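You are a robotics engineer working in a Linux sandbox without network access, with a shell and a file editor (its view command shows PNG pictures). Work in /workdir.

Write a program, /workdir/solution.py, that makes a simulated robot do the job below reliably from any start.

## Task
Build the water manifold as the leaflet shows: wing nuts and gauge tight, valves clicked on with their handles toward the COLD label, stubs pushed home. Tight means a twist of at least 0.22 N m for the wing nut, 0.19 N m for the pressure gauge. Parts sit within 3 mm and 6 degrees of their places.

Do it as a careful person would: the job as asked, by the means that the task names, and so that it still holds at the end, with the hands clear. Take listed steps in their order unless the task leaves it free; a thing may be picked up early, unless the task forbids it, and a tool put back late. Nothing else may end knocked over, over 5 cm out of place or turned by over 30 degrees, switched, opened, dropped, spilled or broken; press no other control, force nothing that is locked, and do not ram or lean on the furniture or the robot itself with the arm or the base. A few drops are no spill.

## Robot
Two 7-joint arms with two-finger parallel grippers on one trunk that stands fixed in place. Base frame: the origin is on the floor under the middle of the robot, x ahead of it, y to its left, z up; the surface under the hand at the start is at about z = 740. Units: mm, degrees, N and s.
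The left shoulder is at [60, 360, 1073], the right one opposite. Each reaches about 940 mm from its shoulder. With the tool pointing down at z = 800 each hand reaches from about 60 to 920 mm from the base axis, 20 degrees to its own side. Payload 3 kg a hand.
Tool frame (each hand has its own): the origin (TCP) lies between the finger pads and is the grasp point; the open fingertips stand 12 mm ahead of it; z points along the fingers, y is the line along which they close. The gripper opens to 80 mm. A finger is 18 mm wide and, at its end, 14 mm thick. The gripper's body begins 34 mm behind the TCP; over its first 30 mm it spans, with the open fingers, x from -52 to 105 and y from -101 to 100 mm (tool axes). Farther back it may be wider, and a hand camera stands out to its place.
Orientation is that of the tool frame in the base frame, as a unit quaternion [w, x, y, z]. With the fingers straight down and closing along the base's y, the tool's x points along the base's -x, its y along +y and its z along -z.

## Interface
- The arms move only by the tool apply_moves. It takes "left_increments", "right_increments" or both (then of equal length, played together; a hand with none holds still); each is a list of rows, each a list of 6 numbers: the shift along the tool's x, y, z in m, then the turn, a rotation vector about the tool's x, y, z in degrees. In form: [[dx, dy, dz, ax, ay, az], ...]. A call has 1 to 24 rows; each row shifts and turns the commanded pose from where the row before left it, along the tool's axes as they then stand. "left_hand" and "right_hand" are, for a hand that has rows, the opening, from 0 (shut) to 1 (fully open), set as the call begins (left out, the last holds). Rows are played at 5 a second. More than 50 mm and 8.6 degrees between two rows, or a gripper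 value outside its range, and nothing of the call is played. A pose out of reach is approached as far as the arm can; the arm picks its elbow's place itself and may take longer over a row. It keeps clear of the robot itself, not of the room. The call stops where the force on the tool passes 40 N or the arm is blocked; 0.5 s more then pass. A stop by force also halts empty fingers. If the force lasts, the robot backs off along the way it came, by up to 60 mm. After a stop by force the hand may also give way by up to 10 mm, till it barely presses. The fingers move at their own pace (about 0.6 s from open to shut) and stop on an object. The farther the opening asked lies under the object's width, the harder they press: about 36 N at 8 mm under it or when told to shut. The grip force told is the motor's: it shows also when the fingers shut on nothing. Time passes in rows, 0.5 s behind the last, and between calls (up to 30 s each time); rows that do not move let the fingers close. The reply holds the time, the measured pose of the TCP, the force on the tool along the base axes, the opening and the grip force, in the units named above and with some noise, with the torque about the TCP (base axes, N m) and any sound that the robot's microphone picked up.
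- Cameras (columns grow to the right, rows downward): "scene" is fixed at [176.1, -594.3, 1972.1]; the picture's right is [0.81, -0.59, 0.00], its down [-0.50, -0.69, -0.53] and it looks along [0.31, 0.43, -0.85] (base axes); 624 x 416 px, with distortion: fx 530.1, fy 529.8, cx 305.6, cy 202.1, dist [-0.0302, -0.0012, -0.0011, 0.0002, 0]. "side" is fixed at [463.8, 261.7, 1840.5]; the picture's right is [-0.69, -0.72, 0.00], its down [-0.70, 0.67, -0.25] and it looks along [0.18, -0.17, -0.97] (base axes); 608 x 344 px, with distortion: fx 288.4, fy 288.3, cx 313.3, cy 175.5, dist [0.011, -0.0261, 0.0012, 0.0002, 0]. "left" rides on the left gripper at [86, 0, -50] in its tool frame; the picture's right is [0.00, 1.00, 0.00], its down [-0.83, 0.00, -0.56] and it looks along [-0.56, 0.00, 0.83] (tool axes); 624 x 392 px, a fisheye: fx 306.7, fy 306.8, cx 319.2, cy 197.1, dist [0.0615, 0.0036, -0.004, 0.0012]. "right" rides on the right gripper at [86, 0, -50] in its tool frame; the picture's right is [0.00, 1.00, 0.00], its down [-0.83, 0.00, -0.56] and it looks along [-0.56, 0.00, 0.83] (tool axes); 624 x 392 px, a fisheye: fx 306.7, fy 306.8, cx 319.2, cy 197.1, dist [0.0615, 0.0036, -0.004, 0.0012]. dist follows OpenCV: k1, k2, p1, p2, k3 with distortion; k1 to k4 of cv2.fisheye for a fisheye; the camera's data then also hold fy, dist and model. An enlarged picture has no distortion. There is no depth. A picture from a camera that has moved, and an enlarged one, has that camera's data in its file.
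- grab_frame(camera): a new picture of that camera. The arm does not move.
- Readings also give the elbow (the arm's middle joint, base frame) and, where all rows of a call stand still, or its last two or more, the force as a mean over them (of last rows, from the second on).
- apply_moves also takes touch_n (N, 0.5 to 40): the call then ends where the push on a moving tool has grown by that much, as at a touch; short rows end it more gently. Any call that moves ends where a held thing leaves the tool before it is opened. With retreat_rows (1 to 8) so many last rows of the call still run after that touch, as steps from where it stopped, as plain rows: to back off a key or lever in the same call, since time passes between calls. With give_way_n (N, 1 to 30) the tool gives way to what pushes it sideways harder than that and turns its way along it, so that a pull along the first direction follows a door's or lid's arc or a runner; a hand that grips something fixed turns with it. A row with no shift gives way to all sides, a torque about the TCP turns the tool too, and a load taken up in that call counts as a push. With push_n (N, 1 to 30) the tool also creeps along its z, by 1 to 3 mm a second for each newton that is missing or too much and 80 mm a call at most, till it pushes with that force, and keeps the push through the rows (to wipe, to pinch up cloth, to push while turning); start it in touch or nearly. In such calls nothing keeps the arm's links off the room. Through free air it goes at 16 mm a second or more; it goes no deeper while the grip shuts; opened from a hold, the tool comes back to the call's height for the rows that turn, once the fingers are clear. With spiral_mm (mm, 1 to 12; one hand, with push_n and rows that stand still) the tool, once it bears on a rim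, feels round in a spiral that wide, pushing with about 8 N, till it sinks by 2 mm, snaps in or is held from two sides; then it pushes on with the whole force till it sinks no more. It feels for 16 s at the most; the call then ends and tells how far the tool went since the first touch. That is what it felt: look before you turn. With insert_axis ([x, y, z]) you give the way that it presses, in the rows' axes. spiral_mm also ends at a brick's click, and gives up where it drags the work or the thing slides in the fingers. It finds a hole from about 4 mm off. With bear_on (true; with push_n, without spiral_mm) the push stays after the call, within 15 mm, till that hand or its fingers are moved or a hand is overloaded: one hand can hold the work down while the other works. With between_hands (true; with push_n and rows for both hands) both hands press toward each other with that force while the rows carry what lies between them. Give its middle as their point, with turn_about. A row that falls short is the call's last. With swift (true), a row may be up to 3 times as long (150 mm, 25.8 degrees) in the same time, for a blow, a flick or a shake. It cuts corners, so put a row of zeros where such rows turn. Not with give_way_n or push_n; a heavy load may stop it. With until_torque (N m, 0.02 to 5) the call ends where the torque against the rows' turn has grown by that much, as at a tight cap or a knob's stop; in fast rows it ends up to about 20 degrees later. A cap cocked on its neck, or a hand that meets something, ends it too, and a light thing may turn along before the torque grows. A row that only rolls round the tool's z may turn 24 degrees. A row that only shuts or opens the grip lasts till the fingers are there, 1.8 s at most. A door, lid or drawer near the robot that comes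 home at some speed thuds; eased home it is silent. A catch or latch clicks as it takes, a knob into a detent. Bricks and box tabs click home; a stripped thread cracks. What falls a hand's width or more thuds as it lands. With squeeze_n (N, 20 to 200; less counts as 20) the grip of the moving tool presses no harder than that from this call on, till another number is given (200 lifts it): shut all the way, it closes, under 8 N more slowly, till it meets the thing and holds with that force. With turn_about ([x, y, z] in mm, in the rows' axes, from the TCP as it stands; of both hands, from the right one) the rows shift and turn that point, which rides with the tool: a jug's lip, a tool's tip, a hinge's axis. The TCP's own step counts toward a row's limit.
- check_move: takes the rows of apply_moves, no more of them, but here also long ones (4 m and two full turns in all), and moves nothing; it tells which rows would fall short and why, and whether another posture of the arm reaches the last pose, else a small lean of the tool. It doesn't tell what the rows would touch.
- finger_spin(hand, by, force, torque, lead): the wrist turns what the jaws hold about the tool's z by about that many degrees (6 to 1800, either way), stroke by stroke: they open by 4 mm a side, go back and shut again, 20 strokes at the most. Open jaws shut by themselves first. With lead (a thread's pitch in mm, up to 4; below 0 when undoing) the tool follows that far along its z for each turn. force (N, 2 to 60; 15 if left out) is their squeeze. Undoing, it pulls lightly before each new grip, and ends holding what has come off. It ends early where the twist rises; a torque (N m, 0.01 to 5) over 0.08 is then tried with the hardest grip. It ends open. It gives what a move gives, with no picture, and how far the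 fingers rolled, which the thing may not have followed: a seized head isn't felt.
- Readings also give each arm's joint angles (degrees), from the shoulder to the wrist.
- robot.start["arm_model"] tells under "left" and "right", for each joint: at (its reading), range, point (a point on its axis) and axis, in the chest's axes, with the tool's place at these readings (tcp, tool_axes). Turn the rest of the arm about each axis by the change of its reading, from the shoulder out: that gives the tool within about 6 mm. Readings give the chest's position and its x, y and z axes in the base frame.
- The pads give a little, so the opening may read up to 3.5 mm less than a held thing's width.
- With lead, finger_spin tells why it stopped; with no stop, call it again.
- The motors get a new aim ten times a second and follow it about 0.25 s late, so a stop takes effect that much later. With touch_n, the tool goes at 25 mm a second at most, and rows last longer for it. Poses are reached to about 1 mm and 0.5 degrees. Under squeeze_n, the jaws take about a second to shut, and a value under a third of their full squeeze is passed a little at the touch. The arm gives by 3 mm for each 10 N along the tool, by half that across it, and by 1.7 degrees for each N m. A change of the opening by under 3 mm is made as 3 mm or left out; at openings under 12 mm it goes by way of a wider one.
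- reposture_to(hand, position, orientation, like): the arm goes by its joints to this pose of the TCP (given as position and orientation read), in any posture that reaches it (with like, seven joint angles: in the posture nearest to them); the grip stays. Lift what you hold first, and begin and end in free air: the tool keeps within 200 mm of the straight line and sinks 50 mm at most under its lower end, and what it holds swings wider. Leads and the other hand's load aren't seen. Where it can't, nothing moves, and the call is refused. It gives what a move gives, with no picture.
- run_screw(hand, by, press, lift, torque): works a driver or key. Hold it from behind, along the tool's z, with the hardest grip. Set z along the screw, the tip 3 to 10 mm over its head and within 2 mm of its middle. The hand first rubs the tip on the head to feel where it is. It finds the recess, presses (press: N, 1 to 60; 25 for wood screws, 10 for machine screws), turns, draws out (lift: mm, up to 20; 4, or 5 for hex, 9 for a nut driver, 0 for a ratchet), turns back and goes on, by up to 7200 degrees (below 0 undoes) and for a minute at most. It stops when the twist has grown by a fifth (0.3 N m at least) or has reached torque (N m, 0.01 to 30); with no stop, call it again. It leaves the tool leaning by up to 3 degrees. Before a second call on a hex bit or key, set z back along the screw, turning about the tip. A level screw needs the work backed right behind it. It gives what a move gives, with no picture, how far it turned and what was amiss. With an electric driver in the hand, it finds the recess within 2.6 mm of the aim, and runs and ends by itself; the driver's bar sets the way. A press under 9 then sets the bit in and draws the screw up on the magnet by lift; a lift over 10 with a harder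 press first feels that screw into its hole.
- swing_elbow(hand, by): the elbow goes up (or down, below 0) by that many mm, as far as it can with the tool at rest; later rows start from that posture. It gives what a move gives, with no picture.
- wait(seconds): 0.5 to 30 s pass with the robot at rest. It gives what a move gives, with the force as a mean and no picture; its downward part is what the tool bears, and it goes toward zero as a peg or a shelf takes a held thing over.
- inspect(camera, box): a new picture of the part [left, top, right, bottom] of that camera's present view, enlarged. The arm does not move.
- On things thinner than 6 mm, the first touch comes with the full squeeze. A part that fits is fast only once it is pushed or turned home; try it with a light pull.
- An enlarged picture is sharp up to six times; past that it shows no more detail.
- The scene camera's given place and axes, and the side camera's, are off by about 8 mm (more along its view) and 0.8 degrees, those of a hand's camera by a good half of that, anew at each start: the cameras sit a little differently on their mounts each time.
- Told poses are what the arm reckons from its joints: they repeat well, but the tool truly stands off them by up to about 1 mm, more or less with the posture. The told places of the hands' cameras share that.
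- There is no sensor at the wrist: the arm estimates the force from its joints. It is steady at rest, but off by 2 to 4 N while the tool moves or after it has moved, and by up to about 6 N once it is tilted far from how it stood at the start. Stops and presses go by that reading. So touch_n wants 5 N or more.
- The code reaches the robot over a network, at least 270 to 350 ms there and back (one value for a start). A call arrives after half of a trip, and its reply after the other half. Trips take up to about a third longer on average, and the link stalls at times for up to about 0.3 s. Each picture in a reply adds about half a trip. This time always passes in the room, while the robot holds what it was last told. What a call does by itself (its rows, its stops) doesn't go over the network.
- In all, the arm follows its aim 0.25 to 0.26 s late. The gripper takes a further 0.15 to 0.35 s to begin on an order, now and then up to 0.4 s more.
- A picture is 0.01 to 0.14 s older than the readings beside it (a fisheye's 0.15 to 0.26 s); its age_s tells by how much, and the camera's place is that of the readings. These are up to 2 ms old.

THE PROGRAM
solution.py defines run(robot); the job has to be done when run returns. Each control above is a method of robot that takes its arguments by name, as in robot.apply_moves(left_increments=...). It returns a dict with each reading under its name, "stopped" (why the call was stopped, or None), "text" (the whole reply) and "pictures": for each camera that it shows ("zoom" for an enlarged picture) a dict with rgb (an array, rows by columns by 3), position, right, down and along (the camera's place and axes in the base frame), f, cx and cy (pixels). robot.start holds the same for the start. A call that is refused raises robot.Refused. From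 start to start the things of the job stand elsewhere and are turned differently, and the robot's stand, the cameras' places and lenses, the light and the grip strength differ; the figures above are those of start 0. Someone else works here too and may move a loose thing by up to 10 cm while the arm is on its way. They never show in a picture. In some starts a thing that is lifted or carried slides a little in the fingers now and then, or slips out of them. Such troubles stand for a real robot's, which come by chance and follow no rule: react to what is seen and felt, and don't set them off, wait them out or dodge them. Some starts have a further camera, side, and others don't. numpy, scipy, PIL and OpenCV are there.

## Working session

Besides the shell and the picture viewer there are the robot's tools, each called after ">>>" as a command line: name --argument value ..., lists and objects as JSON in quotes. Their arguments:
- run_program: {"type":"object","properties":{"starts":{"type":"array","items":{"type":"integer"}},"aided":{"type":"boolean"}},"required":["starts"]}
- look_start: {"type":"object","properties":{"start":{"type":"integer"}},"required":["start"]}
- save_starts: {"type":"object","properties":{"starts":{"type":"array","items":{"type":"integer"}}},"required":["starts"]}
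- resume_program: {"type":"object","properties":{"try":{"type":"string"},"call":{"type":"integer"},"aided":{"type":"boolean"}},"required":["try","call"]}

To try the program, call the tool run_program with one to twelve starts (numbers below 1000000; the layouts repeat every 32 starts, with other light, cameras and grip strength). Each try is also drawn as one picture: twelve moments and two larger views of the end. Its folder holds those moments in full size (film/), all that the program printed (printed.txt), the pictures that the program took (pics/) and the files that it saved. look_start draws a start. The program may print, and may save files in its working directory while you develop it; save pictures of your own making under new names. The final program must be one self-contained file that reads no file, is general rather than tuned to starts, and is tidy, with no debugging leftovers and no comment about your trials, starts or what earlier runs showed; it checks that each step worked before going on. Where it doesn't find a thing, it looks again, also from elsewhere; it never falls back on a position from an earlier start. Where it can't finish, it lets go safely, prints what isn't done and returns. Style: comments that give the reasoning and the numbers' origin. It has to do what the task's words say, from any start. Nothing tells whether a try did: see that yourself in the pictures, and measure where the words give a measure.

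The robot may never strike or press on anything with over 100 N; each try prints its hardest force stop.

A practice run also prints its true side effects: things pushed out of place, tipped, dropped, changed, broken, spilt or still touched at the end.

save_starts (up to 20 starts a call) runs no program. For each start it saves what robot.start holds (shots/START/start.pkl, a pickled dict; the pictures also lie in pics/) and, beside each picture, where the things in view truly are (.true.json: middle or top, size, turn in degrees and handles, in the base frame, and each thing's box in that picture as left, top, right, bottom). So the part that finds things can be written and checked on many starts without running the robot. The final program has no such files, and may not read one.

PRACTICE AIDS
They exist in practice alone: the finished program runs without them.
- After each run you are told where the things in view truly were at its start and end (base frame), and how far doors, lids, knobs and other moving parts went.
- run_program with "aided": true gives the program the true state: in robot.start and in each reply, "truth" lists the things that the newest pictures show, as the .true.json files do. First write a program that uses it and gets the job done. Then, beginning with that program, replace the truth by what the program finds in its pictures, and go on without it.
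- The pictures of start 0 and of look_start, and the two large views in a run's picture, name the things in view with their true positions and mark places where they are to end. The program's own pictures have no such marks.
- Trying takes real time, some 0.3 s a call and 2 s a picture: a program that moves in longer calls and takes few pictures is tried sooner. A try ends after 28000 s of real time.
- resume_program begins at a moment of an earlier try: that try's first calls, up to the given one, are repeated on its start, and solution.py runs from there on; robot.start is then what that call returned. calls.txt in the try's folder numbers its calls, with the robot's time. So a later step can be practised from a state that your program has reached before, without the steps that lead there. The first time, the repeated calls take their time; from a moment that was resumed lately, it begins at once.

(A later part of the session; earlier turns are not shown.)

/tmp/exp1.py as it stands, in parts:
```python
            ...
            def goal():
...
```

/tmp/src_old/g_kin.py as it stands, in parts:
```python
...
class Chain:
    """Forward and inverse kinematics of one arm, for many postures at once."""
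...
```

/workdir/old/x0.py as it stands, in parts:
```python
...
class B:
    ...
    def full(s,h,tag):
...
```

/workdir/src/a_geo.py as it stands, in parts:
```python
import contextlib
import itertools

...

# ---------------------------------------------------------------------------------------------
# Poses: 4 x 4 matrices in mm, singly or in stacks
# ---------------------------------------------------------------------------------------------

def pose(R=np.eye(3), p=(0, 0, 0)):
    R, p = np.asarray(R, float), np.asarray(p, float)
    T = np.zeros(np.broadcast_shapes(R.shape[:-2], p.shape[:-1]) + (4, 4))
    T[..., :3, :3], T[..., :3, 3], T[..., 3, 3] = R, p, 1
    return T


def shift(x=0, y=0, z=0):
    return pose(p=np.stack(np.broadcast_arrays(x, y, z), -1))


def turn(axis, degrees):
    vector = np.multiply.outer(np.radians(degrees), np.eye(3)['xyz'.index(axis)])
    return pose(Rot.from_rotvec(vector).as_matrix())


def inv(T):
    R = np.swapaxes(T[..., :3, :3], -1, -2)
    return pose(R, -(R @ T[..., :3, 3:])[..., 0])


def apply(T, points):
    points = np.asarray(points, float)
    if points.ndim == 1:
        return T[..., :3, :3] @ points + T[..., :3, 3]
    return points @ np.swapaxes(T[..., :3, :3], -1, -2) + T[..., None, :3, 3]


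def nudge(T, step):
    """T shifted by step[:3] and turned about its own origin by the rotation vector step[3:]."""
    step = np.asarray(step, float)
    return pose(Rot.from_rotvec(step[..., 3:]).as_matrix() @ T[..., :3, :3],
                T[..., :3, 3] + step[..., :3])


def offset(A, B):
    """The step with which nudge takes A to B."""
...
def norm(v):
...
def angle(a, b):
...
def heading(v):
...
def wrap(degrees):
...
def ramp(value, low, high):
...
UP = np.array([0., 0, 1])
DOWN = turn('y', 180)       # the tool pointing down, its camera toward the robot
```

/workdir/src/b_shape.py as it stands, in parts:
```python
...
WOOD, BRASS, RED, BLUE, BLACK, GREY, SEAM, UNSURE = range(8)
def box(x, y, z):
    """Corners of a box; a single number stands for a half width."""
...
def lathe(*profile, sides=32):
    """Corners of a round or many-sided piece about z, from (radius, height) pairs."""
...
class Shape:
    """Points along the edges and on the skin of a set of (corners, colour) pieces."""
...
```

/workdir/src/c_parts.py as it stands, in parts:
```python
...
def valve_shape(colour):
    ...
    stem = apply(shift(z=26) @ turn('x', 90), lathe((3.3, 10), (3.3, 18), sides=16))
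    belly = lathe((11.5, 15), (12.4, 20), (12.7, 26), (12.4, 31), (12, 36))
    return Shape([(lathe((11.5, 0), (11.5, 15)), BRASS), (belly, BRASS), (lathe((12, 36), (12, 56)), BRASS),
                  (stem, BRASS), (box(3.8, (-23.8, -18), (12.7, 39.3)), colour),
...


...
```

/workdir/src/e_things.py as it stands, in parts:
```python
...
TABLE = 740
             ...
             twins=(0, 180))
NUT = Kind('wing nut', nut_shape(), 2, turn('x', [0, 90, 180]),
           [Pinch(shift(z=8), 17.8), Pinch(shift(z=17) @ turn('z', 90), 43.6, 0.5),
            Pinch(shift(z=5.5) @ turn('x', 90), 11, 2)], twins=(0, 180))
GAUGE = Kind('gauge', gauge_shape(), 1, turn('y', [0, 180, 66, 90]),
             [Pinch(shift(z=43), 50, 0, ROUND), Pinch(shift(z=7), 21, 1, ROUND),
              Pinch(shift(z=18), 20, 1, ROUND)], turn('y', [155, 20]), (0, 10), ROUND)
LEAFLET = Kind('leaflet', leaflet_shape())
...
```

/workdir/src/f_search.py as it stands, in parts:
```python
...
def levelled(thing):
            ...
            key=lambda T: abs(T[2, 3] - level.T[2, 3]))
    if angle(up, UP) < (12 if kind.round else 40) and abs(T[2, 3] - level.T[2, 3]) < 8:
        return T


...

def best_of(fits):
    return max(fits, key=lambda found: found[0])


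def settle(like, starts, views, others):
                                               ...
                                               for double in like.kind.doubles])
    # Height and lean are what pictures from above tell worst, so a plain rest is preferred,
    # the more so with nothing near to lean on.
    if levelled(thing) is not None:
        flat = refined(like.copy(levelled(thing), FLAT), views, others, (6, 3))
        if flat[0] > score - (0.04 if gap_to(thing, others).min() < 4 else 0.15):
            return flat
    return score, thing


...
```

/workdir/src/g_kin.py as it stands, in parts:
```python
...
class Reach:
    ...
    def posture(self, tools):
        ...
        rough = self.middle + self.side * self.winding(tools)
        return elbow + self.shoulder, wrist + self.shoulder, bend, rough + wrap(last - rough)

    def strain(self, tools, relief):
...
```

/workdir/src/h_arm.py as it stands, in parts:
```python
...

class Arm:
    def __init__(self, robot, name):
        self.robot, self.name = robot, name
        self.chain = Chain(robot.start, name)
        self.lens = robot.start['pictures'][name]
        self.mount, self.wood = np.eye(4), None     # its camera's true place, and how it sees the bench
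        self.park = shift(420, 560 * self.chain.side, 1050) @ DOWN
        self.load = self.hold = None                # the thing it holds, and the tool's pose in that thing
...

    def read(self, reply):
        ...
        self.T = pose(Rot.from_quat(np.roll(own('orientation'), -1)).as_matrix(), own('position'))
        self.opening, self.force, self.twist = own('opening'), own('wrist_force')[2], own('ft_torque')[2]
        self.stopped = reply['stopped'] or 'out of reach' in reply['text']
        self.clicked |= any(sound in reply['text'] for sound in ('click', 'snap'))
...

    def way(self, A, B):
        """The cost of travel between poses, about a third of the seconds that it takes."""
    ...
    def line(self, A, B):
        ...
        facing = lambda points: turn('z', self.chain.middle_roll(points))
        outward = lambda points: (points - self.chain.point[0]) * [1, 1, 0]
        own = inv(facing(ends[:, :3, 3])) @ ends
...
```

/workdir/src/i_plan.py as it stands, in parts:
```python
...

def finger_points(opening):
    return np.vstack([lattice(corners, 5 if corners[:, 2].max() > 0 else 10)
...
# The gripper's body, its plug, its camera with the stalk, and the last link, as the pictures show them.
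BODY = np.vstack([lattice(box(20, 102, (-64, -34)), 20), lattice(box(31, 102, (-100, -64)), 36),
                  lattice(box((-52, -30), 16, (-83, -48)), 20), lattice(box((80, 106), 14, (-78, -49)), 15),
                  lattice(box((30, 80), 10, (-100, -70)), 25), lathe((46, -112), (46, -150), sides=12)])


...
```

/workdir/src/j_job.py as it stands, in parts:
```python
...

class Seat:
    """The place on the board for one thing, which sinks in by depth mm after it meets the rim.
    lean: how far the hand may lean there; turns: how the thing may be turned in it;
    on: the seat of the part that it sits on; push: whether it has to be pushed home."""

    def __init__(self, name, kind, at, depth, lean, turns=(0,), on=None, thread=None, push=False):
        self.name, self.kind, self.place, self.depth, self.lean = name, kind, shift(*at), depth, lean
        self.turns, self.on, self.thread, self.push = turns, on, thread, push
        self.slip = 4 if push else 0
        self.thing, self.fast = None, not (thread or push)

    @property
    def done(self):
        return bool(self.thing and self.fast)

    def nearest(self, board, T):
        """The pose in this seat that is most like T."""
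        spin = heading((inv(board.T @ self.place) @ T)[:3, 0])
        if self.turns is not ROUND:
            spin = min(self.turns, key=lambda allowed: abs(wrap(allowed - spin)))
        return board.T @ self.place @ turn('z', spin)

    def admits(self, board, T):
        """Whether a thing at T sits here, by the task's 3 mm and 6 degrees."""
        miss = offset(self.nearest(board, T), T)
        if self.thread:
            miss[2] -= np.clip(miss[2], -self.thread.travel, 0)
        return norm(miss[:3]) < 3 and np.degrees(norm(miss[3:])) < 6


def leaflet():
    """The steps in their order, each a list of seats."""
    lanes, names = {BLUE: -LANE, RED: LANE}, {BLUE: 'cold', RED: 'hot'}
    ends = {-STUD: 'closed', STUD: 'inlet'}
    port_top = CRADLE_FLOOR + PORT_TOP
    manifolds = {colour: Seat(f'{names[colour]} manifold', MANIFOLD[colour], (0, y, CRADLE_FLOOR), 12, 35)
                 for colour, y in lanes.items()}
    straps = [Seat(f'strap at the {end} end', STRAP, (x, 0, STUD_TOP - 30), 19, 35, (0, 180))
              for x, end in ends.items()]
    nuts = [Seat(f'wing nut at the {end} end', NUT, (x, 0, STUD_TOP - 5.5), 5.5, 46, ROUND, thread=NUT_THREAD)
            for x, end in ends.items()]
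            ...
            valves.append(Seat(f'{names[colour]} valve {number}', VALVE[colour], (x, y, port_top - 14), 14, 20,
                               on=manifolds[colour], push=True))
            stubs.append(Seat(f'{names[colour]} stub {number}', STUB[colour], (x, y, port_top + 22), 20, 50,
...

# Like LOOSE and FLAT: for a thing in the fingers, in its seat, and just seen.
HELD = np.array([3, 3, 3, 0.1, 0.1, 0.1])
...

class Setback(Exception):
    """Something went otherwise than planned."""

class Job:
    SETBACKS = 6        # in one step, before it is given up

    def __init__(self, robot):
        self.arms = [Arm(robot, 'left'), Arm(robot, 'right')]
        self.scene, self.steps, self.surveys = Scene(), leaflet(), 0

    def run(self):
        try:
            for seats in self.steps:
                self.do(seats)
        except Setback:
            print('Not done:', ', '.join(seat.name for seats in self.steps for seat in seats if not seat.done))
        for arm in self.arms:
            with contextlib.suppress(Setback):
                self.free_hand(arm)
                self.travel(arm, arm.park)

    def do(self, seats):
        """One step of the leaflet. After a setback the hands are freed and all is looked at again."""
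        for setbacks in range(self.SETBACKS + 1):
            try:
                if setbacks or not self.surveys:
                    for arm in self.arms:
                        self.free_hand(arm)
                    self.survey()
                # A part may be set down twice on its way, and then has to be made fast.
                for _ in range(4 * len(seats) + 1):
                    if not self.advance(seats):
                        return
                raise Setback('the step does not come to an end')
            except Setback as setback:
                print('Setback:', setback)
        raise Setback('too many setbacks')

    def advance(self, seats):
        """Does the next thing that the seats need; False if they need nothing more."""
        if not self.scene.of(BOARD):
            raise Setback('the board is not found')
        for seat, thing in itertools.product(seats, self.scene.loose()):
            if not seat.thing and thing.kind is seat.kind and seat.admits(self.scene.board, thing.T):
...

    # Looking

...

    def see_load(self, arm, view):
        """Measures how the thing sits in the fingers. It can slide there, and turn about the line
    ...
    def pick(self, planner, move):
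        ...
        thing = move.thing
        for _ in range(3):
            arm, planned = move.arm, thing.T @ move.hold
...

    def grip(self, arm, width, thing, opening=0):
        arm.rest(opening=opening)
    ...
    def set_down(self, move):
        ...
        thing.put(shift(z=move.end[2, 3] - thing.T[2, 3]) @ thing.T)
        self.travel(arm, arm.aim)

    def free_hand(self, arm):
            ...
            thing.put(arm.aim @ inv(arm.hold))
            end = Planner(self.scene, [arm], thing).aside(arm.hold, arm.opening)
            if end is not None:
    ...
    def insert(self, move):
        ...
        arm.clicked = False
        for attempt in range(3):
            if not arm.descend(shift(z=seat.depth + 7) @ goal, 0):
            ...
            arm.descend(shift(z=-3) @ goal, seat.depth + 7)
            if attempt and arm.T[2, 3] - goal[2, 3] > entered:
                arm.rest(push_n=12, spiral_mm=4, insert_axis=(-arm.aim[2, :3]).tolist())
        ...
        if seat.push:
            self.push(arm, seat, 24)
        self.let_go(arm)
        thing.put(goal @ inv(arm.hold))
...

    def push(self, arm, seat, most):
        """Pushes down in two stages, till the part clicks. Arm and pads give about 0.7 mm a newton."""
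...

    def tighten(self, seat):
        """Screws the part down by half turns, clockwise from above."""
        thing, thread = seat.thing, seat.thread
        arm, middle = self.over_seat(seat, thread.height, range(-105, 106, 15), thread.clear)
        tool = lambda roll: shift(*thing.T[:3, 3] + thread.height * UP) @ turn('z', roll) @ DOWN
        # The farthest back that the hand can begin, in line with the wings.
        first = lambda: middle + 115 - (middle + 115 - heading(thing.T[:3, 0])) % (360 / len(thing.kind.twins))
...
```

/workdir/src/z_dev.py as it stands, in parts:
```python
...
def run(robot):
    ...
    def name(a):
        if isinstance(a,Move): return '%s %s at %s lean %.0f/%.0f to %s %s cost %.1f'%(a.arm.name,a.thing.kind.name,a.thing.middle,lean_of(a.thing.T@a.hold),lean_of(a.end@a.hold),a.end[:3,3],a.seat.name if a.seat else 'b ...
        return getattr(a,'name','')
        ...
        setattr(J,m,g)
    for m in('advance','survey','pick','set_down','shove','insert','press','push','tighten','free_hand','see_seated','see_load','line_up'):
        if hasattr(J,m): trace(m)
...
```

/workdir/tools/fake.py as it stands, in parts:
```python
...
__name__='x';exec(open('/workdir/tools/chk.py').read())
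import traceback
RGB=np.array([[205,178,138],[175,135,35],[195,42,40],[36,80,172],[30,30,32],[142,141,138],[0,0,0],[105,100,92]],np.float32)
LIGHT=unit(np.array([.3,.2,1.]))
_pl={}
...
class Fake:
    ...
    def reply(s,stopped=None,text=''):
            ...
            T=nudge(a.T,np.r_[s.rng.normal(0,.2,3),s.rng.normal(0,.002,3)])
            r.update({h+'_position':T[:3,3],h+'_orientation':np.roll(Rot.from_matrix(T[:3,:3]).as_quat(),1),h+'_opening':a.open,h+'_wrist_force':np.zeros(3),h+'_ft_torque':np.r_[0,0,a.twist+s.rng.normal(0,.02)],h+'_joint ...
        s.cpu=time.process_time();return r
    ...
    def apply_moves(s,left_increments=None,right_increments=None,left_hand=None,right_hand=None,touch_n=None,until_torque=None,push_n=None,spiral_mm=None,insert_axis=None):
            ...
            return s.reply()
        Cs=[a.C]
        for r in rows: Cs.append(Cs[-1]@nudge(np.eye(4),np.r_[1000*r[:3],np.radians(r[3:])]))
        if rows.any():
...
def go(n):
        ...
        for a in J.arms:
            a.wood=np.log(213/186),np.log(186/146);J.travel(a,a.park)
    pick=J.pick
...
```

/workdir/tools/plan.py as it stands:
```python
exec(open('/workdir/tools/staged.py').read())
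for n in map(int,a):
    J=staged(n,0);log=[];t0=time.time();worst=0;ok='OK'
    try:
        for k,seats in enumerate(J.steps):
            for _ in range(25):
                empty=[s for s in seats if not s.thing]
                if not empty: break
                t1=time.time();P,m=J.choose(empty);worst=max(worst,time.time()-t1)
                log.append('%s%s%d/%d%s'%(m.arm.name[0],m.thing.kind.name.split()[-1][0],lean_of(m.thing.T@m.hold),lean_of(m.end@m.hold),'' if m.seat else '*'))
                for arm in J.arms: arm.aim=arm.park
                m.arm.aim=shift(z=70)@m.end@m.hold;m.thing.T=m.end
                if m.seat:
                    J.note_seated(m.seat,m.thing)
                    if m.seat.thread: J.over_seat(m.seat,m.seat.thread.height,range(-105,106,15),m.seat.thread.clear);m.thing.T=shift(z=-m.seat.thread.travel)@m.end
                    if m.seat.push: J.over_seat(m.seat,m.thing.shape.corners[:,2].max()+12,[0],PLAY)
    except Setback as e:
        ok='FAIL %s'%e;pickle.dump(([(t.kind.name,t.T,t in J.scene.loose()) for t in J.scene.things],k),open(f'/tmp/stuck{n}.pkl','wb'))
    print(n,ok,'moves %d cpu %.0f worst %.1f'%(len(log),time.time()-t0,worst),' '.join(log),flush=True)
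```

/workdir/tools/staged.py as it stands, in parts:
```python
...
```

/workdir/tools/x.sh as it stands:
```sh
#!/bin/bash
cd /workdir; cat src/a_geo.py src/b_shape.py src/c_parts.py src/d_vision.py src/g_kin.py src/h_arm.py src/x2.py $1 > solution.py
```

View /workdir/start0/pics/000_scene.png

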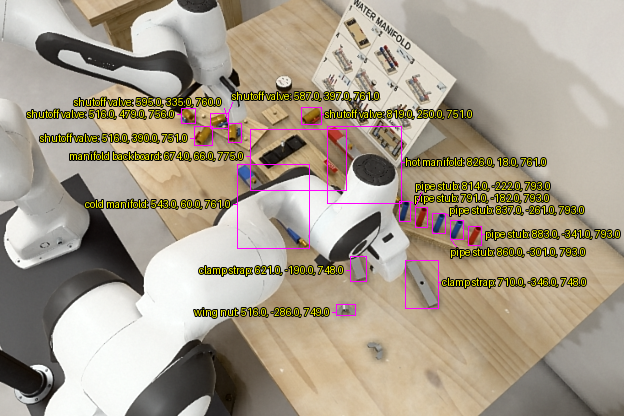

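```bash
cd /workdir; python3 - <<'EOF'
import re
def sub(f,a,b,n=1):
    s=open(f).read();assert a in s,(f,a);open(f,'w').write(s.replace(a,b) if n==0 else s.replace(a,b,n))
sub('src/g_kin.py',"""        return elbow + self.shoulder, wrist + self.shoulder, bend, rough + wrap(last - rough)
""","""        # Where the tool leans out past the forearm, the wrist is bent the other way.
        miss = wrap(last - rough)
        return elbow + self.shoulder, wrist + self.shoulder, np.where(np.abs(miss) < 70, bend, -bend), rough + miss
""")
sub('src/h_arm.py',"self.chain = Chain(robot.start, name)","self.reach = Reach(robot.start, name)")
sub('src/h_arm.py',"self.chain.point[0]","self.reach.shoulder")
sub('src/h_arm.py',"self.chain.","self.reach.",0)
sub('src/h_arm.py',"""class Arm:
    def __init__""","""class Arm:
    PARKED = [-10, -23, -18, 145, -8, 58, -23]      # the joints at the parking place, with the elbow up

    def __init__""")
sub('src/h_arm.py',"""        self.opening, self.force, self.twist = own('opening'), own('wrist_force')[2], own('ft_torque')[2]
""","""        self.opening, self.twist, self.joints = own('opening'), own('ft_torque')[2], own('joint angles')
""")
sub('src/h_arm.py',"""    def way(self, A, B):""","""    def unwind(self):
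        \"\"\"At the parking place: undoes the sideways drift that the elbow gathers over many moves.\"\"\"
        if np.abs(self.joints - self.PARKED).max() > 12:
            orientation = np.roll(Rot.from_matrix(self.park[:3, :3]).as_quat(), 1)
            with contextlib.suppress(self.robot.Refused):
                self.read(self.robot.reposture_to(hand=self.name, position=self.park[:3, 3].tolist(),
                                                  orientation=orientation.tolist(), like=self.PARKED))
                self.aim = self.T

    def way(self, A, B):""")
sub('src/a_geo.py',"import itertools","import functools\nimport itertools")
s=open('src/i_plan.py').read()
i=s.index("# ---------------------------------------------------------------------------------------------\n# Choosing how")
s=s[:i]+'''# ---------------------------------------------------------------------------------------------
# Choosing how to hold a thing, and where to take it
# ---------------------------------------------------------------------------------------------

PLAY = 10       # the fingers open this much wider than what they take
MOST_LEAN = 58  # beyond this the gripper's body meets the bench
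HOME = shift(600, 0, TABLE)


class Holds:
    """Ways to hold one thing: the tool's poses in the room and in the thing's frame, the widths
    between the fingers, and the costs."""

    def __init__(self, picks, tools, widths, costs):
        self.picks, self.tools, self.widths, self.costs = picks, tools, widths, costs

    def __getitem__(self, index):
        return Holds(self.picks[index], self.tools[index], self.widths[index], self.costs[index])

    def __len__(self):
        return len(self.costs)

    def charged(self, costs):
        """With these costs added, the cheapest first, and without the impossible ones."""
        costs = self.costs + costs
        order = np.argsort(costs, kind='stable')[:np.isfinite(costs).sum()]
        return Holds(self.picks, self.tools, self.widths, costs)[order]

    def unique(self):
        """Of the picks that leave the thing alike in the hand, the cheapest."""
        keys = (self.tools[:, :3] * [20, 20, 20, 0.5] + 0.3).round().reshape(-1, 12) + 0
        return self[np.sort(np.unique(keys, axis=0, return_index=True)[1])]

    def fitting(self, kind, T, lean, slip=0):
        """Those with which the thing can be put down at T, were it alone on the bench. A push may
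        make the pads slip, so the fingers can ask for some room below."""
        leans = lean_of(T @ self.tools)
        holds = self.charged(np.where(leans < lean, (leans / 35) ** 2, np.inf))
        return holds.charged(crowding(shift(z=-slip) @ T @ holds.tools, holds.widths, Relief([Thing(kind, T)])))


def finger_room(tools, widths, relief, margin=2):
    room = np.zeros(len(tools))
    for width in set(widths):
        room[widths == width] = relief.above(apply(tools[widths == width], finger_points(width + PLAY)), margin)
    return room


def crowding(tools, widths, relief):
    """The cost of poses for the lack of room about them; endless where the hand would touch."""
    body = apply(tools, BODY)
    fits = (finger_room(tools, widths, relief) > 0.9) & (relief.above(body, 6) > 3)
    return np.where(fits, 2 * ramp(relief.above(body, 16), 20, 0), np.inf)


def holds_on(thing, around):
    """The holds that a thing offers where it lies, among the things of the relief around."""
    kind, relief, picks, widths, costs = thing.kind, Relief([thing], around), [], [], []
    for pinch in kind.pinches:
        frame = thing.T @ pinch.frame
        if pinch.sides is ROUND and abs(frame[2, 2]) < 0.97:
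            frame = frame @ turn('z', heading(frame[2, :3]))        # so that one way to close is level
        frames = frame @ turn('z', pinch.sides)
        poses = (frames[np.abs(frames[:, 2, 1]) < 0.45, None] @ turn('y', range(0, 360, 5))).reshape(-1, 4, 4)
        poses = poses[lean_of(poses) < MOST_LEAN]
        picks.append(poses)
        widths += [pinch.width] * len(poses)
        costs += [pinch.cost] * len(poses)
    picks, widths = np.vstack(picks), np.array(widths)
    # To clear what lies below, the hand may stay higher as long as the pads still cover the pinch.
    lift = np.maximum(2 - finger_room(picks, widths, relief), 0)
    covered = (lift * np.abs(picks[:, 2, 0]) < 6.5) & (lift * -picks[:, 2, 2] < 9)
    picks, widths, costs = (shift(z=lift) @ picks)[covered], widths[covered], (costs + lift / 6)[covered]
    costs += (crowding(picks, widths, relief) + (finger_room(picks, widths, around, 6) < 0)
              + (lean_of(picks) / 40) ** 2 + 8 * np.abs(picks[:, 2, 1]))
    # A thing counts as turned in any way in which it looks the same; a round one with its y across the jaws.
    tools = inv(thing.T) @ picks
    if kind.round:
        tools = turn('z', 90 - heading(tools[:, :3, 1])) @ tools
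    twins = turn('z', [0, 180]) if kind.round else kind.twins
    k = np.tile(np.arange(len(picks)), len(twins))
    return Holds(picks[k], (twins[:, None] @ tools).reshape(-1, 4, 4), widths[k], costs[k]).charged(0)


@functools.cache
def bare_holds(kind, rest):
    return holds_on(Thing(kind, HOME @ kind.rests[rest]), Relief([])).unique()


class Move:
    """One arm takes a thing at the pose pick, and brings it to end: into its seat, or else onto the bench."""

    def __init__(self, arm, thing, holds, end, seat, cost):
        self.arm, self.thing, self.pick, self.hold, self.width = arm, thing, holds.picks, holds.tools, holds.widths
        self.end, self.seat, self.cost = end, seat, cost


class Planner:
    """Plans for one thing, with all else staying as it is. Where no single move seats it, it is set
    down and taken anew; what each pose on the bench is worth is worked out backward from the seat."""
    PAIRS = 20000       # of a hold and a pose, the most that are weighed at a time

    def __init__(self, scene, arms, thing, seat=None):
        self.scene, self.arms, self.thing, self.kind, self.seat = scene, arms, thing, thing.kind, seat
        self.around = Relief(scene.without(thing))
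        self.goal = scene.board.T @ seat.place if seat else thing.T
        self.places, self.worth = functools.cache(self._places), functools.cache(self._worth)

    def plan(self, stops=(0, 1, 2), step=np.eye(4)):
        """The first move of the best way into the seat, with the first of these numbers of stops that
        will do; if asked, for the thing after a step along the bench."""
        holds = holds_on(Thing(self.kind, step @ self.thing.T), self.around)
        holds = [holds.charged(arm.reach.strain(holds.picks, self.around) + arm.way(arm.aim, holds.picks)).unique()
                 for arm in self.arms]
        for count in stops:
            moves = [move for arm, own in zip(self.arms, holds) if len(own)
                     for options in self.onward(arm, own, count)
                     for move in self.best(arm, *options, None if count else self.seat)]
            if moves:
                return min(moves, key=lambda move: move.cost)

    def aside(self, arm):
        """A pose on the bench for the thing as it is held."""
        holds = Holds(arm.aim[None], arm.hold[None], np.array([arm.opening]), np.zeros(1))
        moves = [move for rest in range(len(self.kind.rests))
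                 for move in self.best(arm, *self.onto_bench(arm, holds, rest, self.places(rest)[1]), None)]
        return min(moves, key=lambda move: move.cost).end if moves else None

    def drag(self):
        """Where the thing cannot be taken as it lies: an arm, the pose at which its shut fingers bear on
        the thing, and a short step along the bench after which it can be."""
        thing, relief = self.thing, Relief([self.thing], self.around)
        # The fingers lean, so that they bear with an edge and give sideways.
        tools = np.vstack([turn('z', ROUND) @ turn('y', lean) @ DOWN @ shift(-9 * np.sign(lean), 0, -12)
                           for lean in (25, -25, 40, -40)])
        tools = shift(*thing.middle) @ tools
        tools = shift(z=-Relief([thing]).above(apply(tools, finger_points(0)), 0)) @ tools
        shut, outline = np.full(len(tools), -PLAY), apply(thing.T, thing.shape.skin[:150])
        ways = sorted(apply(turn('z', range(0, 360, 20)), [1, 0, 0]), key=lambda way: way @ (thing.middle - HOME[:3, 3]))
        for length, way in itertools.product((30, 60, 100), ways):
            path, step = outline + np.linspace(10, length + 8, 12)[:, None, None] * way, shift(*length * way)
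            if self.around.height(path, 2).max() > TABLE or not self.scene.bench(*path[-1].T[:2], 20).all():
                continue
            costs = np.array([sum(arm.reach.strain(poses, relief) + crowding(shift(z=2) @ poses, shut, self.around)
                                  for poses in (tools, step @ tools)) + lean_of(tools) / 20 for arm in self.arms])
            if np.isfinite(costs.min()) and self.plan(step=step):
                arm, k = np.unravel_index(costs.argmin(), costs.shape)
                return self.arms[arm], thing, tools[k], step

    def best(self, arm, holds, ends, costs, seat):
        """The best move among these pairs of a pose and a hold, in a list, after a closer look at the room."""
        costs = costs + holds.costs + arm.way(holds.picks, ends[:, None] @ holds.tools)
        e, k = np.unravel_index(np.argsort(costs, None)[:min(200, np.isfinite(costs).sum())], costs.shape)
        costs = costs[e, k] + crowding(ends[e] @ holds.tools[k], holds.widths[k], self.around)
        return [Move(arm, self.thing, holds[k[i]], ends[e[i]], seat, costs[i])
                for i in np.argsort(costs)[:1] if np.isfinite(costs[i])]

    def onward(self, arm, holds, stops):
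        """For each way in which the held thing can be put down next: the holds that allow it, the
        thing's poses there, and for each pair of these the cost from there to the end."""
        if not stops:
            return [self.into_seat(arm, holds)]
        return [self.onto_bench(arm, holds, rest, self.worth(rest, stops - 1)) for rest in range(len(self.kind.rests))]

    def into_seat(self, arm, holds):
        seat, ends = self.seat, self.goal @ turn('z', self.seat.turns)
        holds = holds.fitting(self.kind, self.goal, seat.lean, seat.slip)[:self.PAIRS // 4 // len(ends)]
        tools = ends[:, None] @ holds.tools
        costs = arm.reach.strain(tools, self.around) + seat.blindness(self.scene.board, tools)
        able = np.isfinite(costs)
        tools, widths = tools[able], np.broadcast_to(holds.widths, able.shape)[able]
        # The camera has to see the place where the part goes in.
        mouth = apply(self.goal, [0, 0, seat.depth + 4])
        eyes = apply(shift(z=seat.depth + 10) @ tools, CAMERA[:3, 3])
        sight = mouth + np.linspace(0.25, 1, 20)[:, None] * (eyes[:, None] - mouth)
        costs[able] += (crowding(shift(z=-seat.slip) @ tools, widths, self.around)
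                        + (finger_room(tools, widths, self.around, 6) < 0) + 2 * (self.around.above(sight, 6) < 0))
        return holds, ends, costs

    def onto_bench(self, arm, holds, rest, worth):
        able = np.isfinite(worth)
        ends = self.places(rest)[0][able] @ HOME @ self.kind.rests[rest]
        holds = holds.fitting(self.kind, HOME @ self.kind.rests[rest], MOST_LEAN)[:self.PAIRS // max(len(ends), 1)]
        return holds, ends, worth[able, None] + self.effort(arm, ends[:, None] @ holds.tools)

    def effort(self, arm, tools):
        """The arm's strain, with a rough look at the room for its hand."""
        costs = arm.reach.strain(tools, self.around)
        able = np.isfinite(costs)
        costs[able] += np.where(self.around.above(apply(tools[able], BODY_CORNERS), 26) > 0, 0, np.inf)
        return costs

    def _worth(self, rest, stops):
        """For each of the places, the least cost of seating the thing from there."""
        places, detours = self.places(rest)
        worth = np.full(detours.shape, np.inf)
        for arm in self.arms:
            for holds, _, costs in self.onward(arm, bare_holds(self.kind, rest), stops):
                holds = holds.charged(costs.min(0, initial=np.inf))[:self.PAIRS // max(detours.size, 1)]
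                costs = holds.costs + self.effort(arm, places[:, :, None] @ holds.picks)
                worth = np.minimum(worth, costs.min(2, initial=np.inf))
        if self.kind.round and abs(self.kind.rests[rest][2, 2]) > 0.99:
            worth[:] = worth.min(1, keepdims=True)
        return worth + detours

    def _places(self, rest):
        """Steps from HOME to bare places well apart from each other, in all turns; and what it costs
        to go by them, endless where the thing has no room."""
        points = np.array(list(itertools.product(range(380, 800, 15), range(-600, 601, 15), [TABLE])), float)
        points = points[self.scene.bench(*points.T[:2], 80) & (self.around.height(points, 50) <= TABLE)]
        # The fingers like it roomy, as it is not known yet how they will come the next time.
        detour = ((norm((points - self.goal[:3, 3])[:, :2]) + norm((points - self.thing.middle)[:, :2])) / 500
                  + (self.around.height(points, 70) > TABLE))
        spots, left = [], detour.copy()
        while len(spots) < 12 and np.isfinite(left).any():
            spots.append(left.argmin())
            left[norm(points - points[spots[-1]]) < 60 + 5 * len(spots)] = np.inf
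        places = pose(p=points[spots])[:, None] @ turn('z', range(0, 360, 20)) @ inv(HOME)
        outline = apply(places @ HOME @ self.kind.rests[rest], self.kind.shape.skin[:80])
        return places, np.where(self.around.height(outline, 30).max(2) <= TABLE, detour[spots, None], np.inf)
'''
s=s.replace('''BODY = np.vstack([lattice(box(20, 102, (-64, -34)), 20), lattice(box(31, 102, (-100, -64)), 36),
                  lattice(box((-52, -30), 16, (-83, -48)), 20), lattice(box((80, 106), 14, (-78, -49)), 15),
                  lattice(box((30, 80), 10, (-100, -70)), 25), lathe((46, -112), (46, -150), sides=12)])
''','''BODY = np.vstack([lattice(box(20, 102, (-64, -34)), 15), lattice(box(31, 102, (-100, -64)), 26),
                  lattice(box((-52, -30), 16, (-83, -48)), 20), lattice(box((80, 106), 14, (-78, -49)), 15),
                  lattice(box((30, 80), 10, (-100, -70)), 25), lathe((46, -112), (46, -150), sides=12)])
BODY_CORNERS = np.vstack([lattice(box(20, 102, (-34, -34)), 52), box(31, 102, (-100, -100))[::2],
                          [[106, 0, -49], [-52, 0, -48]]])
''')
s=s.replace("def finger_points(opening):","@functools.cache\ndef finger_points(opening):")
open('src/i_plan.py','w').write(s)

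# parts
sub('src/c_parts.py',"""    belly = lathe((11.5, 15), (12.4, 20), (12.7, 26), (12.4, 31), (12, 36))
    return Shape([(lathe((11.5, 0), (11.5, 15)), BRASS), (belly, BRASS), (lathe((12, 36), (12, 56)), BRASS),""",
"""    belly = lathe((11, 13), (12.4, 20), (12.7, 26), (12.4, 31), (11.5, 40))
    return Shape([(lathe((11.5, 0), (11.5, 20)), BRASS), (belly, BRASS), (lathe((12, 30), (12, 56)), BRASS),""")
sub('src/e_things.py',"turn('x', [0, 90, 180]),\n           [Pinch(shift(z=8)","turn('x', [0, 90, 122, 180]),\n           [Pinch(shift(z=8)")
sub('src/e_things.py',"turn('y', [0, 180, 66, 90])","turn('y', [0, 180, 66])")
sub('src/e_things.py',"turn('y', [155, 20])","turn('y', [155, 90, 20])")
sub('src/f_search.py',"""    if angle(up, UP) < (12 if kind.round else 40) and abs(T[2, 3] - level.T[2, 3]) < 8:
""","""    if angle(up, UP) < (12 if kind.round else 40) and level.T[2, 3] - T[2, 3] < 8:
""")
sub('src/f_search.py',"""    # Height and lean are what pictures from above tell worst, so a plain rest is preferred,
    # the more so with nothing near to lean on.
    if levelled(thing) is not None:
        flat = refined(like.copy(levelled(thing), FLAT), views, others, (6, 3))
        if flat[0] > score - (0.04 if gap_to(thing, others).min() < 4 else 0.15):
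            return flat
    return score, thing
""","""    # Height and lean are what pictures from above tell worst, so a plain rest is preferred,
    # the more so with nothing near to lean on, or if the fit has sunk into the bench.
    rests = [T for T in (levelled(thing), levelled(Thing(like.kind, starts[0]))) if T is not None]
    flats = [refined(like.copy(T, FLAT), views, others, (6, 3)) for T in rests]
    sunk = apply(thing.T, thing.shape.corners)[:, 2].min() < TABLE - 3
    doubt = 0.3 if sunk else 0.15 if gap_to(thing, others).min() > 4 else 0.04
    return best_of([(score, thing)] + flats, key=lambda found: found[0] - doubt * (found[1] is thing))
""")
sub('src/f_search.py',"""def best_of(fits):
    return max(fits, key=lambda found: found[0])
""","""def best_of(fits, doubted=None, doubt=0):
    return max(fits, key=lambda found: found[0] - doubt * (found[1] is doubted))
""")
sub('src/f_search.py',"best_of([(score, thing)] + flats, key=lambda found: found[0] - doubt * (found[1] is thing))","best_of([(score, thing)] + flats, thing, doubt)")
EOF
grep -n "chain\|Chain" src/[a-w]*.py tools/*.py | cut -c1-150
```

```text
src/j_job.py:164:                    side = arm.chain.side
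src/j_job.py:371:            roll = arm.chain.middle_roll(point) + joint
src/j_job.py:373:            costs = arm.chain.strain(tools, relief) + crowding(tools, np.full(len(tools), opening - PLAY), relief)
tools/dls.py:1:class Chain:
tools/fake.py:45:            a=types.SimpleNamespace(chain=Chain(s.start,h),T=pose(Rot.from_quat(np.roll(s.start[h+'_orientation'],-1)).as_matrix(),s.
tools/fake.py:136:            q,ok=a.chain.solve(np.array(Cs));res=np.degrees(np.minimum(q-a.chain.lo,a.chain.hi-q))
tools/fake.py:138:                i=np.argmin(ok);s.ev('REACH %s %s stretch %.0f q %s'%(h,Cs[i][:3,3].round(),a.chain.stretch(Cs[i]),np.degrees(q[i]).
tools/reach.py:3:ch=Chain(st,'left');print(np.degrees(ch.lo),np.degrees(ch.hi));print(ch.point,ch.axis)
tools/stuck.py:18:            T=t.T@H.tools;c=arm.chain;sp=c.spans(T)
```

```bash
cd /workdir; python3 - <<'EOF'
def sub(f,a,b,n=1):
    s=open(f).read();assert a in s,(f,a);open(f,'w').write(s.replace(a,b) if n==0 else s.replace(a,b,n))
def between(f,a,b,new):
    s=open(f).read();i=s.index(a);j=s.index(b,i);open(f,'w').write(s[:i]+new+s[j:])
J='src/j_job.py'
sub(J,"arm.chain.","arm.reach.",0)
between(J,"class Seat:","def leaflet():",'''class Seat:
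    """The place on the board for one thing, which sinks in by depth mm after it meets the rim.
    lean: how far the hand may lean there; turns: how the thing may be turned in it; on: the seat
    of the part that it sits on; push: whether it has to be pushed home; handle: whether it can
    swivel in its seat, and has a handle that is to point to the COLD label."""

    def __init__(self, name, kind, at, depth, lean, turns=(0,), on=None, thread=None, push=False, handle=False):
        self.name, self.kind, self.place, self.depth, self.lean = name, kind, shift(*at), depth, lean
        self.turns, self.on, self.thread, self.push, self.handle = turns, on, thread, push, handle
        self.slip = 4 if push else 0
        self.swivels = handle or turns is ROUND
        self.thing, self.fast, self.askew = None, not (thread or push), 0

    @property
    def done(self):
        # The task allows 6 degrees; the rest is left for the error of sight.
        return bool(self.thing) and self.fast and abs(self.askew) < 3.5

    def nearest(self, board, T):
        """The pose in this seat that is most like T."""
        spin = heading((inv(board.T @ self.place) @ T)[:3, 0])
        if self.turns is not ROUND:
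            spin = min(self.turns, key=lambda allowed: abs(wrap(allowed - spin)))
        return board.T @ self.place @ turn('z', spin)

    def lodged(self, board, T):
        """The same, but at any stage of being screwed down, pushed home or set straight."""
        own = inv(board.T @ self.place) @ T
        height = np.clip(own[2, 3], -self.thread.travel if self.thread else 0, 8 * self.push)
        return shift(z=height) @ self.nearest(board, T) @ turn('z', self.handle * heading(own[:3, 0]))

    def admits(self, board, T):
        """Whether a thing at T is lodged here, by the task's 3 mm and 6 degrees."""
        miss = offset(self.lodged(board, T), T)
        return norm(miss[:3]) < 3 and np.degrees(norm(miss[3:])) < 6

    def blindness(self, board, tools):
        """The cost of tool poses from which the camera sees little of the handle, or nothing."""
        aside = angle(tools[..., :2, 0], -board.T[:2, 1]) * self.handle
        return np.where(aside < 80, ramp(aside, 30, 80), np.inf)


''')
sub(J,"on=manifolds[colour], push=True))","on=manifolds[colour], push=True, handle=True))")
between(J,"# Like LOOSE and FLAT","class Setback",'''# Like LOOSE and FLAT: for a thing in the fingers that has stayed put or has slid, for one in its
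# seat, and for one that has just been seen.
FIRM = np.array([0.8, 0.8, 0.3, 0.02, 0.02, 0.04])
HELD = np.array([3, 3, 3, 0.1, 0.1, 0.1])
SEATED = np.array([0.7, 0.7, 3, 0.03, 0.03, 0.15])
STILL = np.array([1, 1, 0.4, 0.004, 0.004, 0.01])


''')
between(J,"class Job:","    # Looking",'''class Job:
    SETBACKS = 8        # in one step, before it is given up

    def __init__(self, robot):
        self.arms = [Arm(robot, 'left'), Arm(robot, 'right')]
        self.scene, self.steps, self.surveys = Scene(), leaflet(), 0

    def run(self):
        try:
            for seats in self.steps:
                self.do(seats)
        except Setback:
            print('Not done:', ', '.join(seat.name for seats in self.steps for seat in seats if not seat.done))
        for arm in self.arms:
            with contextlib.suppress(Setback):
                self.free_hand(arm)
                self.fly(arm, arm.park)

    def do(self, seats):
        """One step of the leaflet. After a setback the hands are freed and all is looked at again."""
        for setbacks in range(self.SETBACKS + 1):
            try:
                if setbacks or not self.surveys:
                    for arm in self.arms:
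                        self.free_hand(arm)
                    self.survey()
                # A part may be dragged, and set down twice on its way, and then has to be made fast.
                for _ in range(6 * len(seats) + 1):
                    if not self.advance(seats):
                        return
                raise Setback('the step does not come to an end')
            except Setback as setback:
                print('Setback:', setback)
        raise Setback('too many setbacks')

    def advance(self, seats):
        """Does the next thing that the seats need; False if they need nothing more."""
        if not self.scene.of(BOARD):
            raise Setback('the board is not found')
        for seat, thing in itertools.product(seats, self.scene.loose()):
            if not seat.thing and thing.kind is seat.kind and seat.admits(self.scene.board, thing.T):
                self.note_seated(seat, thing)
        seats = [seat for seat in seats if not seat.done]
        seat = next((seat for seat in seats if seat.thing), None)
        if seat and seat.thread:
            self.tighten(seat)
        elif seat:
            self.swivel(seat) if seat.fast else self.press(seat)
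        elif seats:
            self.bring(seats)
        return bool(seats)

    def bring(self, seats):
        """Takes a part into one of the empty seats or toward it, setting it down as seldom as can be."""
        first = {seat.kind: seat for seat in reversed(seats)}
        planners = [Planner(self.scene, self.arms, thing, first[thing.kind])
                    for thing in self.scene.loose() if thing.kind in first]
        # The nearest come first, as they may be in the way of the others.
        planners.sort(key=lambda planner: norm(planner.thing.middle - planner.goal[:3, 3]))
        for stops, planner in itertools.product(range(3), planners):
            move = planner.plan([stops])
            if move:
                move = self.pick(planner, move)
                return self.insert(move) if move.seat else self.set_down(move)
        for drag in filter(None, map(Planner.drag, planners)):
            return self.drag(*drag)
        raise Setback(f'{"no way to bring" if planners else "no part found for"} the {seats[0].name}')

''')
between(J,"    def see_load(","    def grip(",'''    def see_loose(self, arm, thing):
        view = arm.picture(thing.middle, thing.shape.radius + 30)
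        score, found = settle(thing, [thing.T], [view], self.scene.without(thing))
        if score < POOR:
            raise Setback(f'the {thing.kind.name} is not where it was')
        thing.put(found.T)

    def see_load(self, arm, view):
        """Measures how the thing sits in the fingers. It can slide there, and turn about the line
        along which they close; but one picture tells depth badly, so that has to show clearly."""
        thing, others = arm.load, self.scene.without(arm.load)
        start = lambda swing, give: thing.copy(view.tool @ turn('y', swing) @ inv(arm.hold), give)
        fits = [refined(start(0, FIRM), [view], others, (3, 2)), refined(start(0, HELD), [view], others, (6, 3))]
        if best_of(fits)[0] < GOOD:
            fits += [refined(start(swing, LOOSE), [view], others, (10, 5)) for swing in (0, 20, -20)]
        score, found = best_of(fits, fits[0][1], -0.05)
        if score < POOR:
            raise Setback(f'the {thing.kind.name} is not seen in the fingers')
        thing.put(found.T)
        arm.hold = inv(thing.T) @ view.tool

    def see_seated(self, arm, seat, thing):
        """Checks that the thing is lodged in its seat; if not, it counts as loose."""
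        board, others = self.scene.board, self.scene.without(thing)
        if seat.thing:
            board.riders.remove(thing)
            seat.thing = None
        within = inv(board.T) @ thing.T
        view = arm.picture(thing.middle, thing.shape.radius + 45)
        self.see_board(view, FLAT)
        fits = []
        for spin in sorted(wrap(np.arange(0, 360 / len(thing.kind.twins), 15)), key=abs) if seat.swivels else [0]:
            fits.append(refined(thing.copy(board.T @ within @ turn('z', spin), SEATED), [view], others, (5, 2)))
            if fits[-1][0] > GOOD:
                break
        score, found = best_of(fits, fits[0][1], -0.05)
        thing.put(found.T)
        if score < POOR or not seat.admits(board, thing.T):
            raise Setback(f'the {seat.name} does not sit right')
        self.note_seated(seat, thing)

    def note_seated(self, seat, thing):
        board = self.scene.board
        seat.thing, thing.T = thing, seat.lodged(board, thing.T)
        board.riders.append(thing)
        miss = offset(seat.nearest(board, thing.T), thing.T)
        seat.askew = np.degrees(miss[5])
        # A push fit that has not taken stands 5 mm proud.
        seat.fast &= bool(miss[2] < 3.3)

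    # Moving

    def fly(self, arm, goal, **options):
        """Takes the tool straight up, and across to a safe height above goal."""
        outline = np.vstack([BODY, finger_points(40)]
                            + ([apply(inv(arm.hold), arm.load.shape.skin[:200])] if arm.load else []))
        poses = arm.line(arm.aim, goal)
        points = apply(poses, outline)
        # The hand also stays over any small part that someone may have put in its way.
        floor = np.maximum(Relief(self.scene.without(arm.load)).height(points, 30) + 25, TABLE + 75)
        heights = poses[:, 2, 3] + np.maximum((floor - points[..., 2]).max(1), 0)
        poses[:, 2, 3] = np.minimum(np.maximum.accumulate(heights), np.maximum.accumulate(heights[::-1])[::-1])
        rise = [poses[0]] * 2 if poses[0, 2, 3] > arm.aim[2, 3] + 3 else []
        if not arm.move(*rise, *poses[1:], poses[-1], **options):
            raise Setback(f'the {arm.name} hand was stopped on its way')

    def rise(self, arm, **options):
        self.fly(arm, arm.aim, **options)

    def travel(self, arm, goal, **options):
        """Flies to goal once the other arm is parked. An arm whose elbow has drifted is parked too."""
        for other in self.arms:
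            away = other is not arm and norm((other.aim - other.park)[:2, 3]) > 20
            if away or not other.load and abs(other.joints[2] - Arm.PARKED[2]) > 45 and other is arm:
                self.fly(other, other.park)
                other.unwind()
        self.fly(arm, goal, **options)

    def pick(self, planner, move):
        """Takes hold of the thing. The plan is made anew from a close picture."""
        thing = move.thing
        for _ in range(3):
            planned = move
            self.travel(move.arm, move.pick, opening=80)
            self.see_loose(move.arm, thing)
            move = planner.plan()
            if not move:
                raise Setback(f'no way to take the {thing.kind.name}')
            change = offset(planned.pick, move.pick)
            if move.arm is planned.arm and norm(change[:2]) < 15 and np.degrees(norm(change[3:])) < 25:
                break
        else:
            self.travel(move.arm, move.pick, opening=80)
        arm = move.arm
        if not arm.descend(move.pick, 5, opening=move.width + PLAY) and arm.T[2, 3] > move.pick[2, 3] + 3:
            raise Setback(f'the fingers met something at the {thing.kind.name}')
        self.grip(arm, move.width, thing)
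        thing.put(move.pick @ inv(move.hold))
        arm.load, arm.hold = thing, inv(thing.T) @ arm.aim
        return move

    def drag(self, arm, thing, tool, step):
        """Draws a thing along the bench by the shut fingers, whose pads hold better than the wood."""
        self.travel(arm, tool, opening=80)
        before = thing.middle
        self.see_loose(arm, thing)
        arm.descend(shift(*thing.middle - before - 4 * UP) @ tool, 12, touch=5, opening=0)
        arm.move(step @ arm.aim, stride=6, push_n=5, insert_axis=(-arm.aim[2, :3]).tolist())
        thing.put(step @ thing.T)
        self.rise(arm)
        self.let_go(arm, 80)
        self.see_loose(arm, thing)

''')
sub(J,"self.travel(arm, arm.aim)","self.rise(arm)",0)
sub(J,".aside(arm.hold, arm.opening)",".aside(arm)")
sub(J,"if attempt and arm.T[2, 3] - goal[2, 3] > entered:","if arm.T[2, 3] - goal[2, 3] > entered and arm.opening > 3:")
sub(J,"for attempt in range(3):","for _ in range(3):")
sub(J,"""            self.push(arm, seat, 24)
""","""            self.push(arm, 26)
            # A valve snaps on, or else is pressed afterward; a stub goes home without a sound.
            seat.fast = arm.clicked or not seat.handle
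""")
between(J,"    def push(","    def tighten(",'''    def push(self, arm, most):
        """Pushes down in two stages, or till the part clicks. Arm and pads give about 0.7 mm a newton."""
        for force in (most / 2, most):
            if not arm.clicked:
                arm.move(shift(z=-0.8 * force) @ arm.aim, stride=2, touch_n=force)

    def over_seat(self, seat, height, sweep, opening):
        """The arm, and the roll, with which an upright hand best sweeps these angles over a seat."""
        relief, options = Relief(self.scene.without(seat.thing)), []
        point = seat.thing.T[:3, 3] + height * UP
        for arm, joint in itertools.product(self.arms, range(-140, 141, 10)):
            roll = arm.reach.middle_roll(point) + joint
            tools = shift(*point) @ turn('z', roll + np.array(sweep)) @ DOWN
            costs = (arm.reach.strain(tools, relief) + seat.blindness(self.scene.board, tools)
                     + crowding(tools, np.full(len(tools), opening - PLAY), relief))
            options.append((costs.max() + arm.way(arm.aim, tools[0]) + abs(joint) / 100, arm, roll))
        cost, arm, roll = min(options, key=lambda option: option[0])
        if np.isinf(cost):
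            raise Setback(f'no room for a hand over the {seat.name}')
        return arm, roll, lambda roll: shift(*seat.thing.T[:3, 3] + height * UP) @ turn('z', roll) @ DOWN

    def press(self, seat):
        """Presses a part home from above with the shut fingertips, which cannot slip as a grip does."""
        thing = seat.thing
        arm, roll, tool = self.over_seat(seat, thing.shape.corners[:, 2].max() + 12, [0], 0)
        self.travel(arm, tool(roll), opening=80)
        self.see_seated(arm, seat, thing)
        arm.clicked = False
        arm.descend(shift(z=-3) @ tool(roll), 10, opening=0)
        self.push(arm, 32)
        # That is the hardest push that such a fit needs, so it is fast if it is seen to be down.
        seat.fast = True
        self.rise(arm)
        self.let_go(arm, 80)
        self.see_seated(arm, seat, thing)
        if not seat.fast:
            raise Setback(f'the {seat.name} does not go home')

    def swivel(self, seat):
        """Turns a valve on its port, by its top, so that the handle points to the COLD label."""
        thing, width = seat.thing, 24
        correction = lambda: np.clip(seat.askew, -45, 45)
        arm, roll, tool = self.over_seat(seat, 54, np.linspace(0, -correction(), 4), width + PLAY)
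        self.travel(arm, tool(roll), opening=80)
        self.see_seated(arm, seat, thing)
        if seat.done:
            return
        if not arm.descend(tool(roll), 5, opening=width + PLAY):
            raise Setback(f'the fingers met something at the {seat.name}')
        self.grip(arm, width, thing)
        arm.play(rolls(correction(), 5))
        self.let_go(arm)
        thing.put(thing.T @ turn('z', -correction()))
        self.rise(arm)
        self.see_seated(arm, seat, thing)

''')
sub(J,"""        arm, middle = self.over_seat(seat, thread.height, range(-105, 106, 15), thread.clear)
        tool = lambda roll: shift(*thing.T[:3, 3] + thread.height * UP) @ turn('z', roll) @ DOWN
""","""        arm, middle, tool = self.over_seat(seat, thread.height, range(-105, 121, 15), thread.clear)
""")
sub(J,"            if away or not other.load and abs(other.joints[2] - Arm.PARKED[2]) > 45 and other is arm:","            if away or other is arm and not arm.load and abs(arm.joints[2]) > 50:")
# tools
sub('tools/fake.py',"import traceback\n","import traceback\nexec(open('/workdir/tools/dls.py').read())\n")
sub('tools/fake.py',"h+'_joint angles':np.zeros(7)","h+'_joint angles':np.array(Arm.PARKED)")
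sub('tools/fake.py',"""        Cs=[a.C]
""","""        if push_n:
            t=min((t for t in s.things if t.kind.pinches),key=lambda t:norm(t.middle-a.T[:3,3]));d=a.T[:3,:3]@rows[:,:3].sum(0)*1000;s.ev('(drag %s %.0f)'%(t.kind.name,norm(d)))
            t.T=shift(*.95*d[:2])@t.T@turn('z',-5);a.C=a.T=shift(*d)@a.T;return s.reply()
        Cs=[a.C]
""")
sub('tools/fake.py',"J.travel(a,a.park)","J.fly(a,a.park)")
sub('tools/fake.py',"lean_of(m.thing.T@m.hold)","lean_of(m.pick)")
sub('src/z_dev.py',"lean_of(a.thing.T@a.hold)","lean_of(a.pick)")
sub('src/z_dev.py',"'shove'","'drag','swivel'",0)
sub('src/z_dev.py',"'see_seated','see_load'","'see_loose','see_seated','see_load'")
open('tools/plan.py','w').write('''exec(open('/workdir/tools/staged.py').read())
for n in map(int,a):
    J=staged(n,0);log=[];t0=time.time();worst=0;ok='OK'
    def done(m):
        log.append('%s%s%d/%d%s'%(m.arm.name[0],m.thing.kind.name.split()[-1][0],round(lean_of(m.pick)),round(lean_of(m.end@m.hold)),'' if m.seat else '*'))
        for arm in J.arms: arm.aim=arm.park
        m.arm.aim=shift(z=70)@m.end@m.hold;m.thing.T=m.end
        if m.seat:
            J.note_seated(m.seat,m.thing);m.seat.fast=True
            if m.seat.thread: J.over_seat(m.seat,m.seat.thread.height,range(-105,121,15),m.seat.thread.clear);m.thing.T=shift(z=-m.seat.thread.travel)@m.end
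            if m.seat.push: J.over_seat(m.seat,m.thing.shape.corners[:,2].max()+12,[0],0)
            if m.seat.handle: J.over_seat(m.seat,54,[0,8],34)
    def drag(arm,t,tool,step): log.append('DRAG%s%s%d/%d'%(arm.name[0],t.kind.name.split()[-1][0],norm(step[:3,3]),round(lean_of(tool))));t.T=step@t.T
    J.pick=lambda p,m:m;J.insert=J.set_down=done;J.drag=drag
    try:
        for k,seats in enumerate(J.steps):
            for _ in range(25):
                t1=time.time();go=J.advance(seats);worst=max(worst,time.time()-t1)
                if not go: break
    except Setback as e:
        ok='FAIL %s'%e;pickle.dump(([(t.kind.name,t.T,t in J.scene.loose()) for t in J.scene.things],k),open(f'/tmp/stuck{n}.pkl','wb'))
    print(n,ok,'moves %d cpu %.0f worst %.1f'%(len(log),time.time()-t0,worst),' '.join(log),flush=True)
''')
EOF
time python3 tools/plan.py 0 1
```

```text
0 OK moves 28 cpu 14 worst 1.7 lm0/0 lm15/15 rs20/20 rs0/0 rn10/10* ln45/45 rn10/10* rn45/45 lg5/5 rv37/55* rv0/0 lv2/2* lv52/40* lv0/0 lv13/13* rv52/40* rv0/0 lv12/12* lv42/50* rv5/5 lv17/14* lv52/40* lv15/15 rs15/15 rs5/5 rs20/20 rs10/10 rs15/15
1 OK moves 29 cpu 15 worst 2.4 rm10/10 rm1/0 rs5/5 rs25/25* rs0/0 rn5/5* rn45/45 rn10/10* rn45/45 lg0/0 lv7/7* lv47/45* rv0/0 lv12/12* lv47/45* rv0/0 lv23/23* lv52/50* lv0/0 lv52/40* lv0/0 lv18/18* lv42/50* lv15/15 rs0/0 rs0/0 rs0/0 rs0/0 rs0/0
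real	0m30.269s
user	0m29.396s
sys	0m0.559s
```

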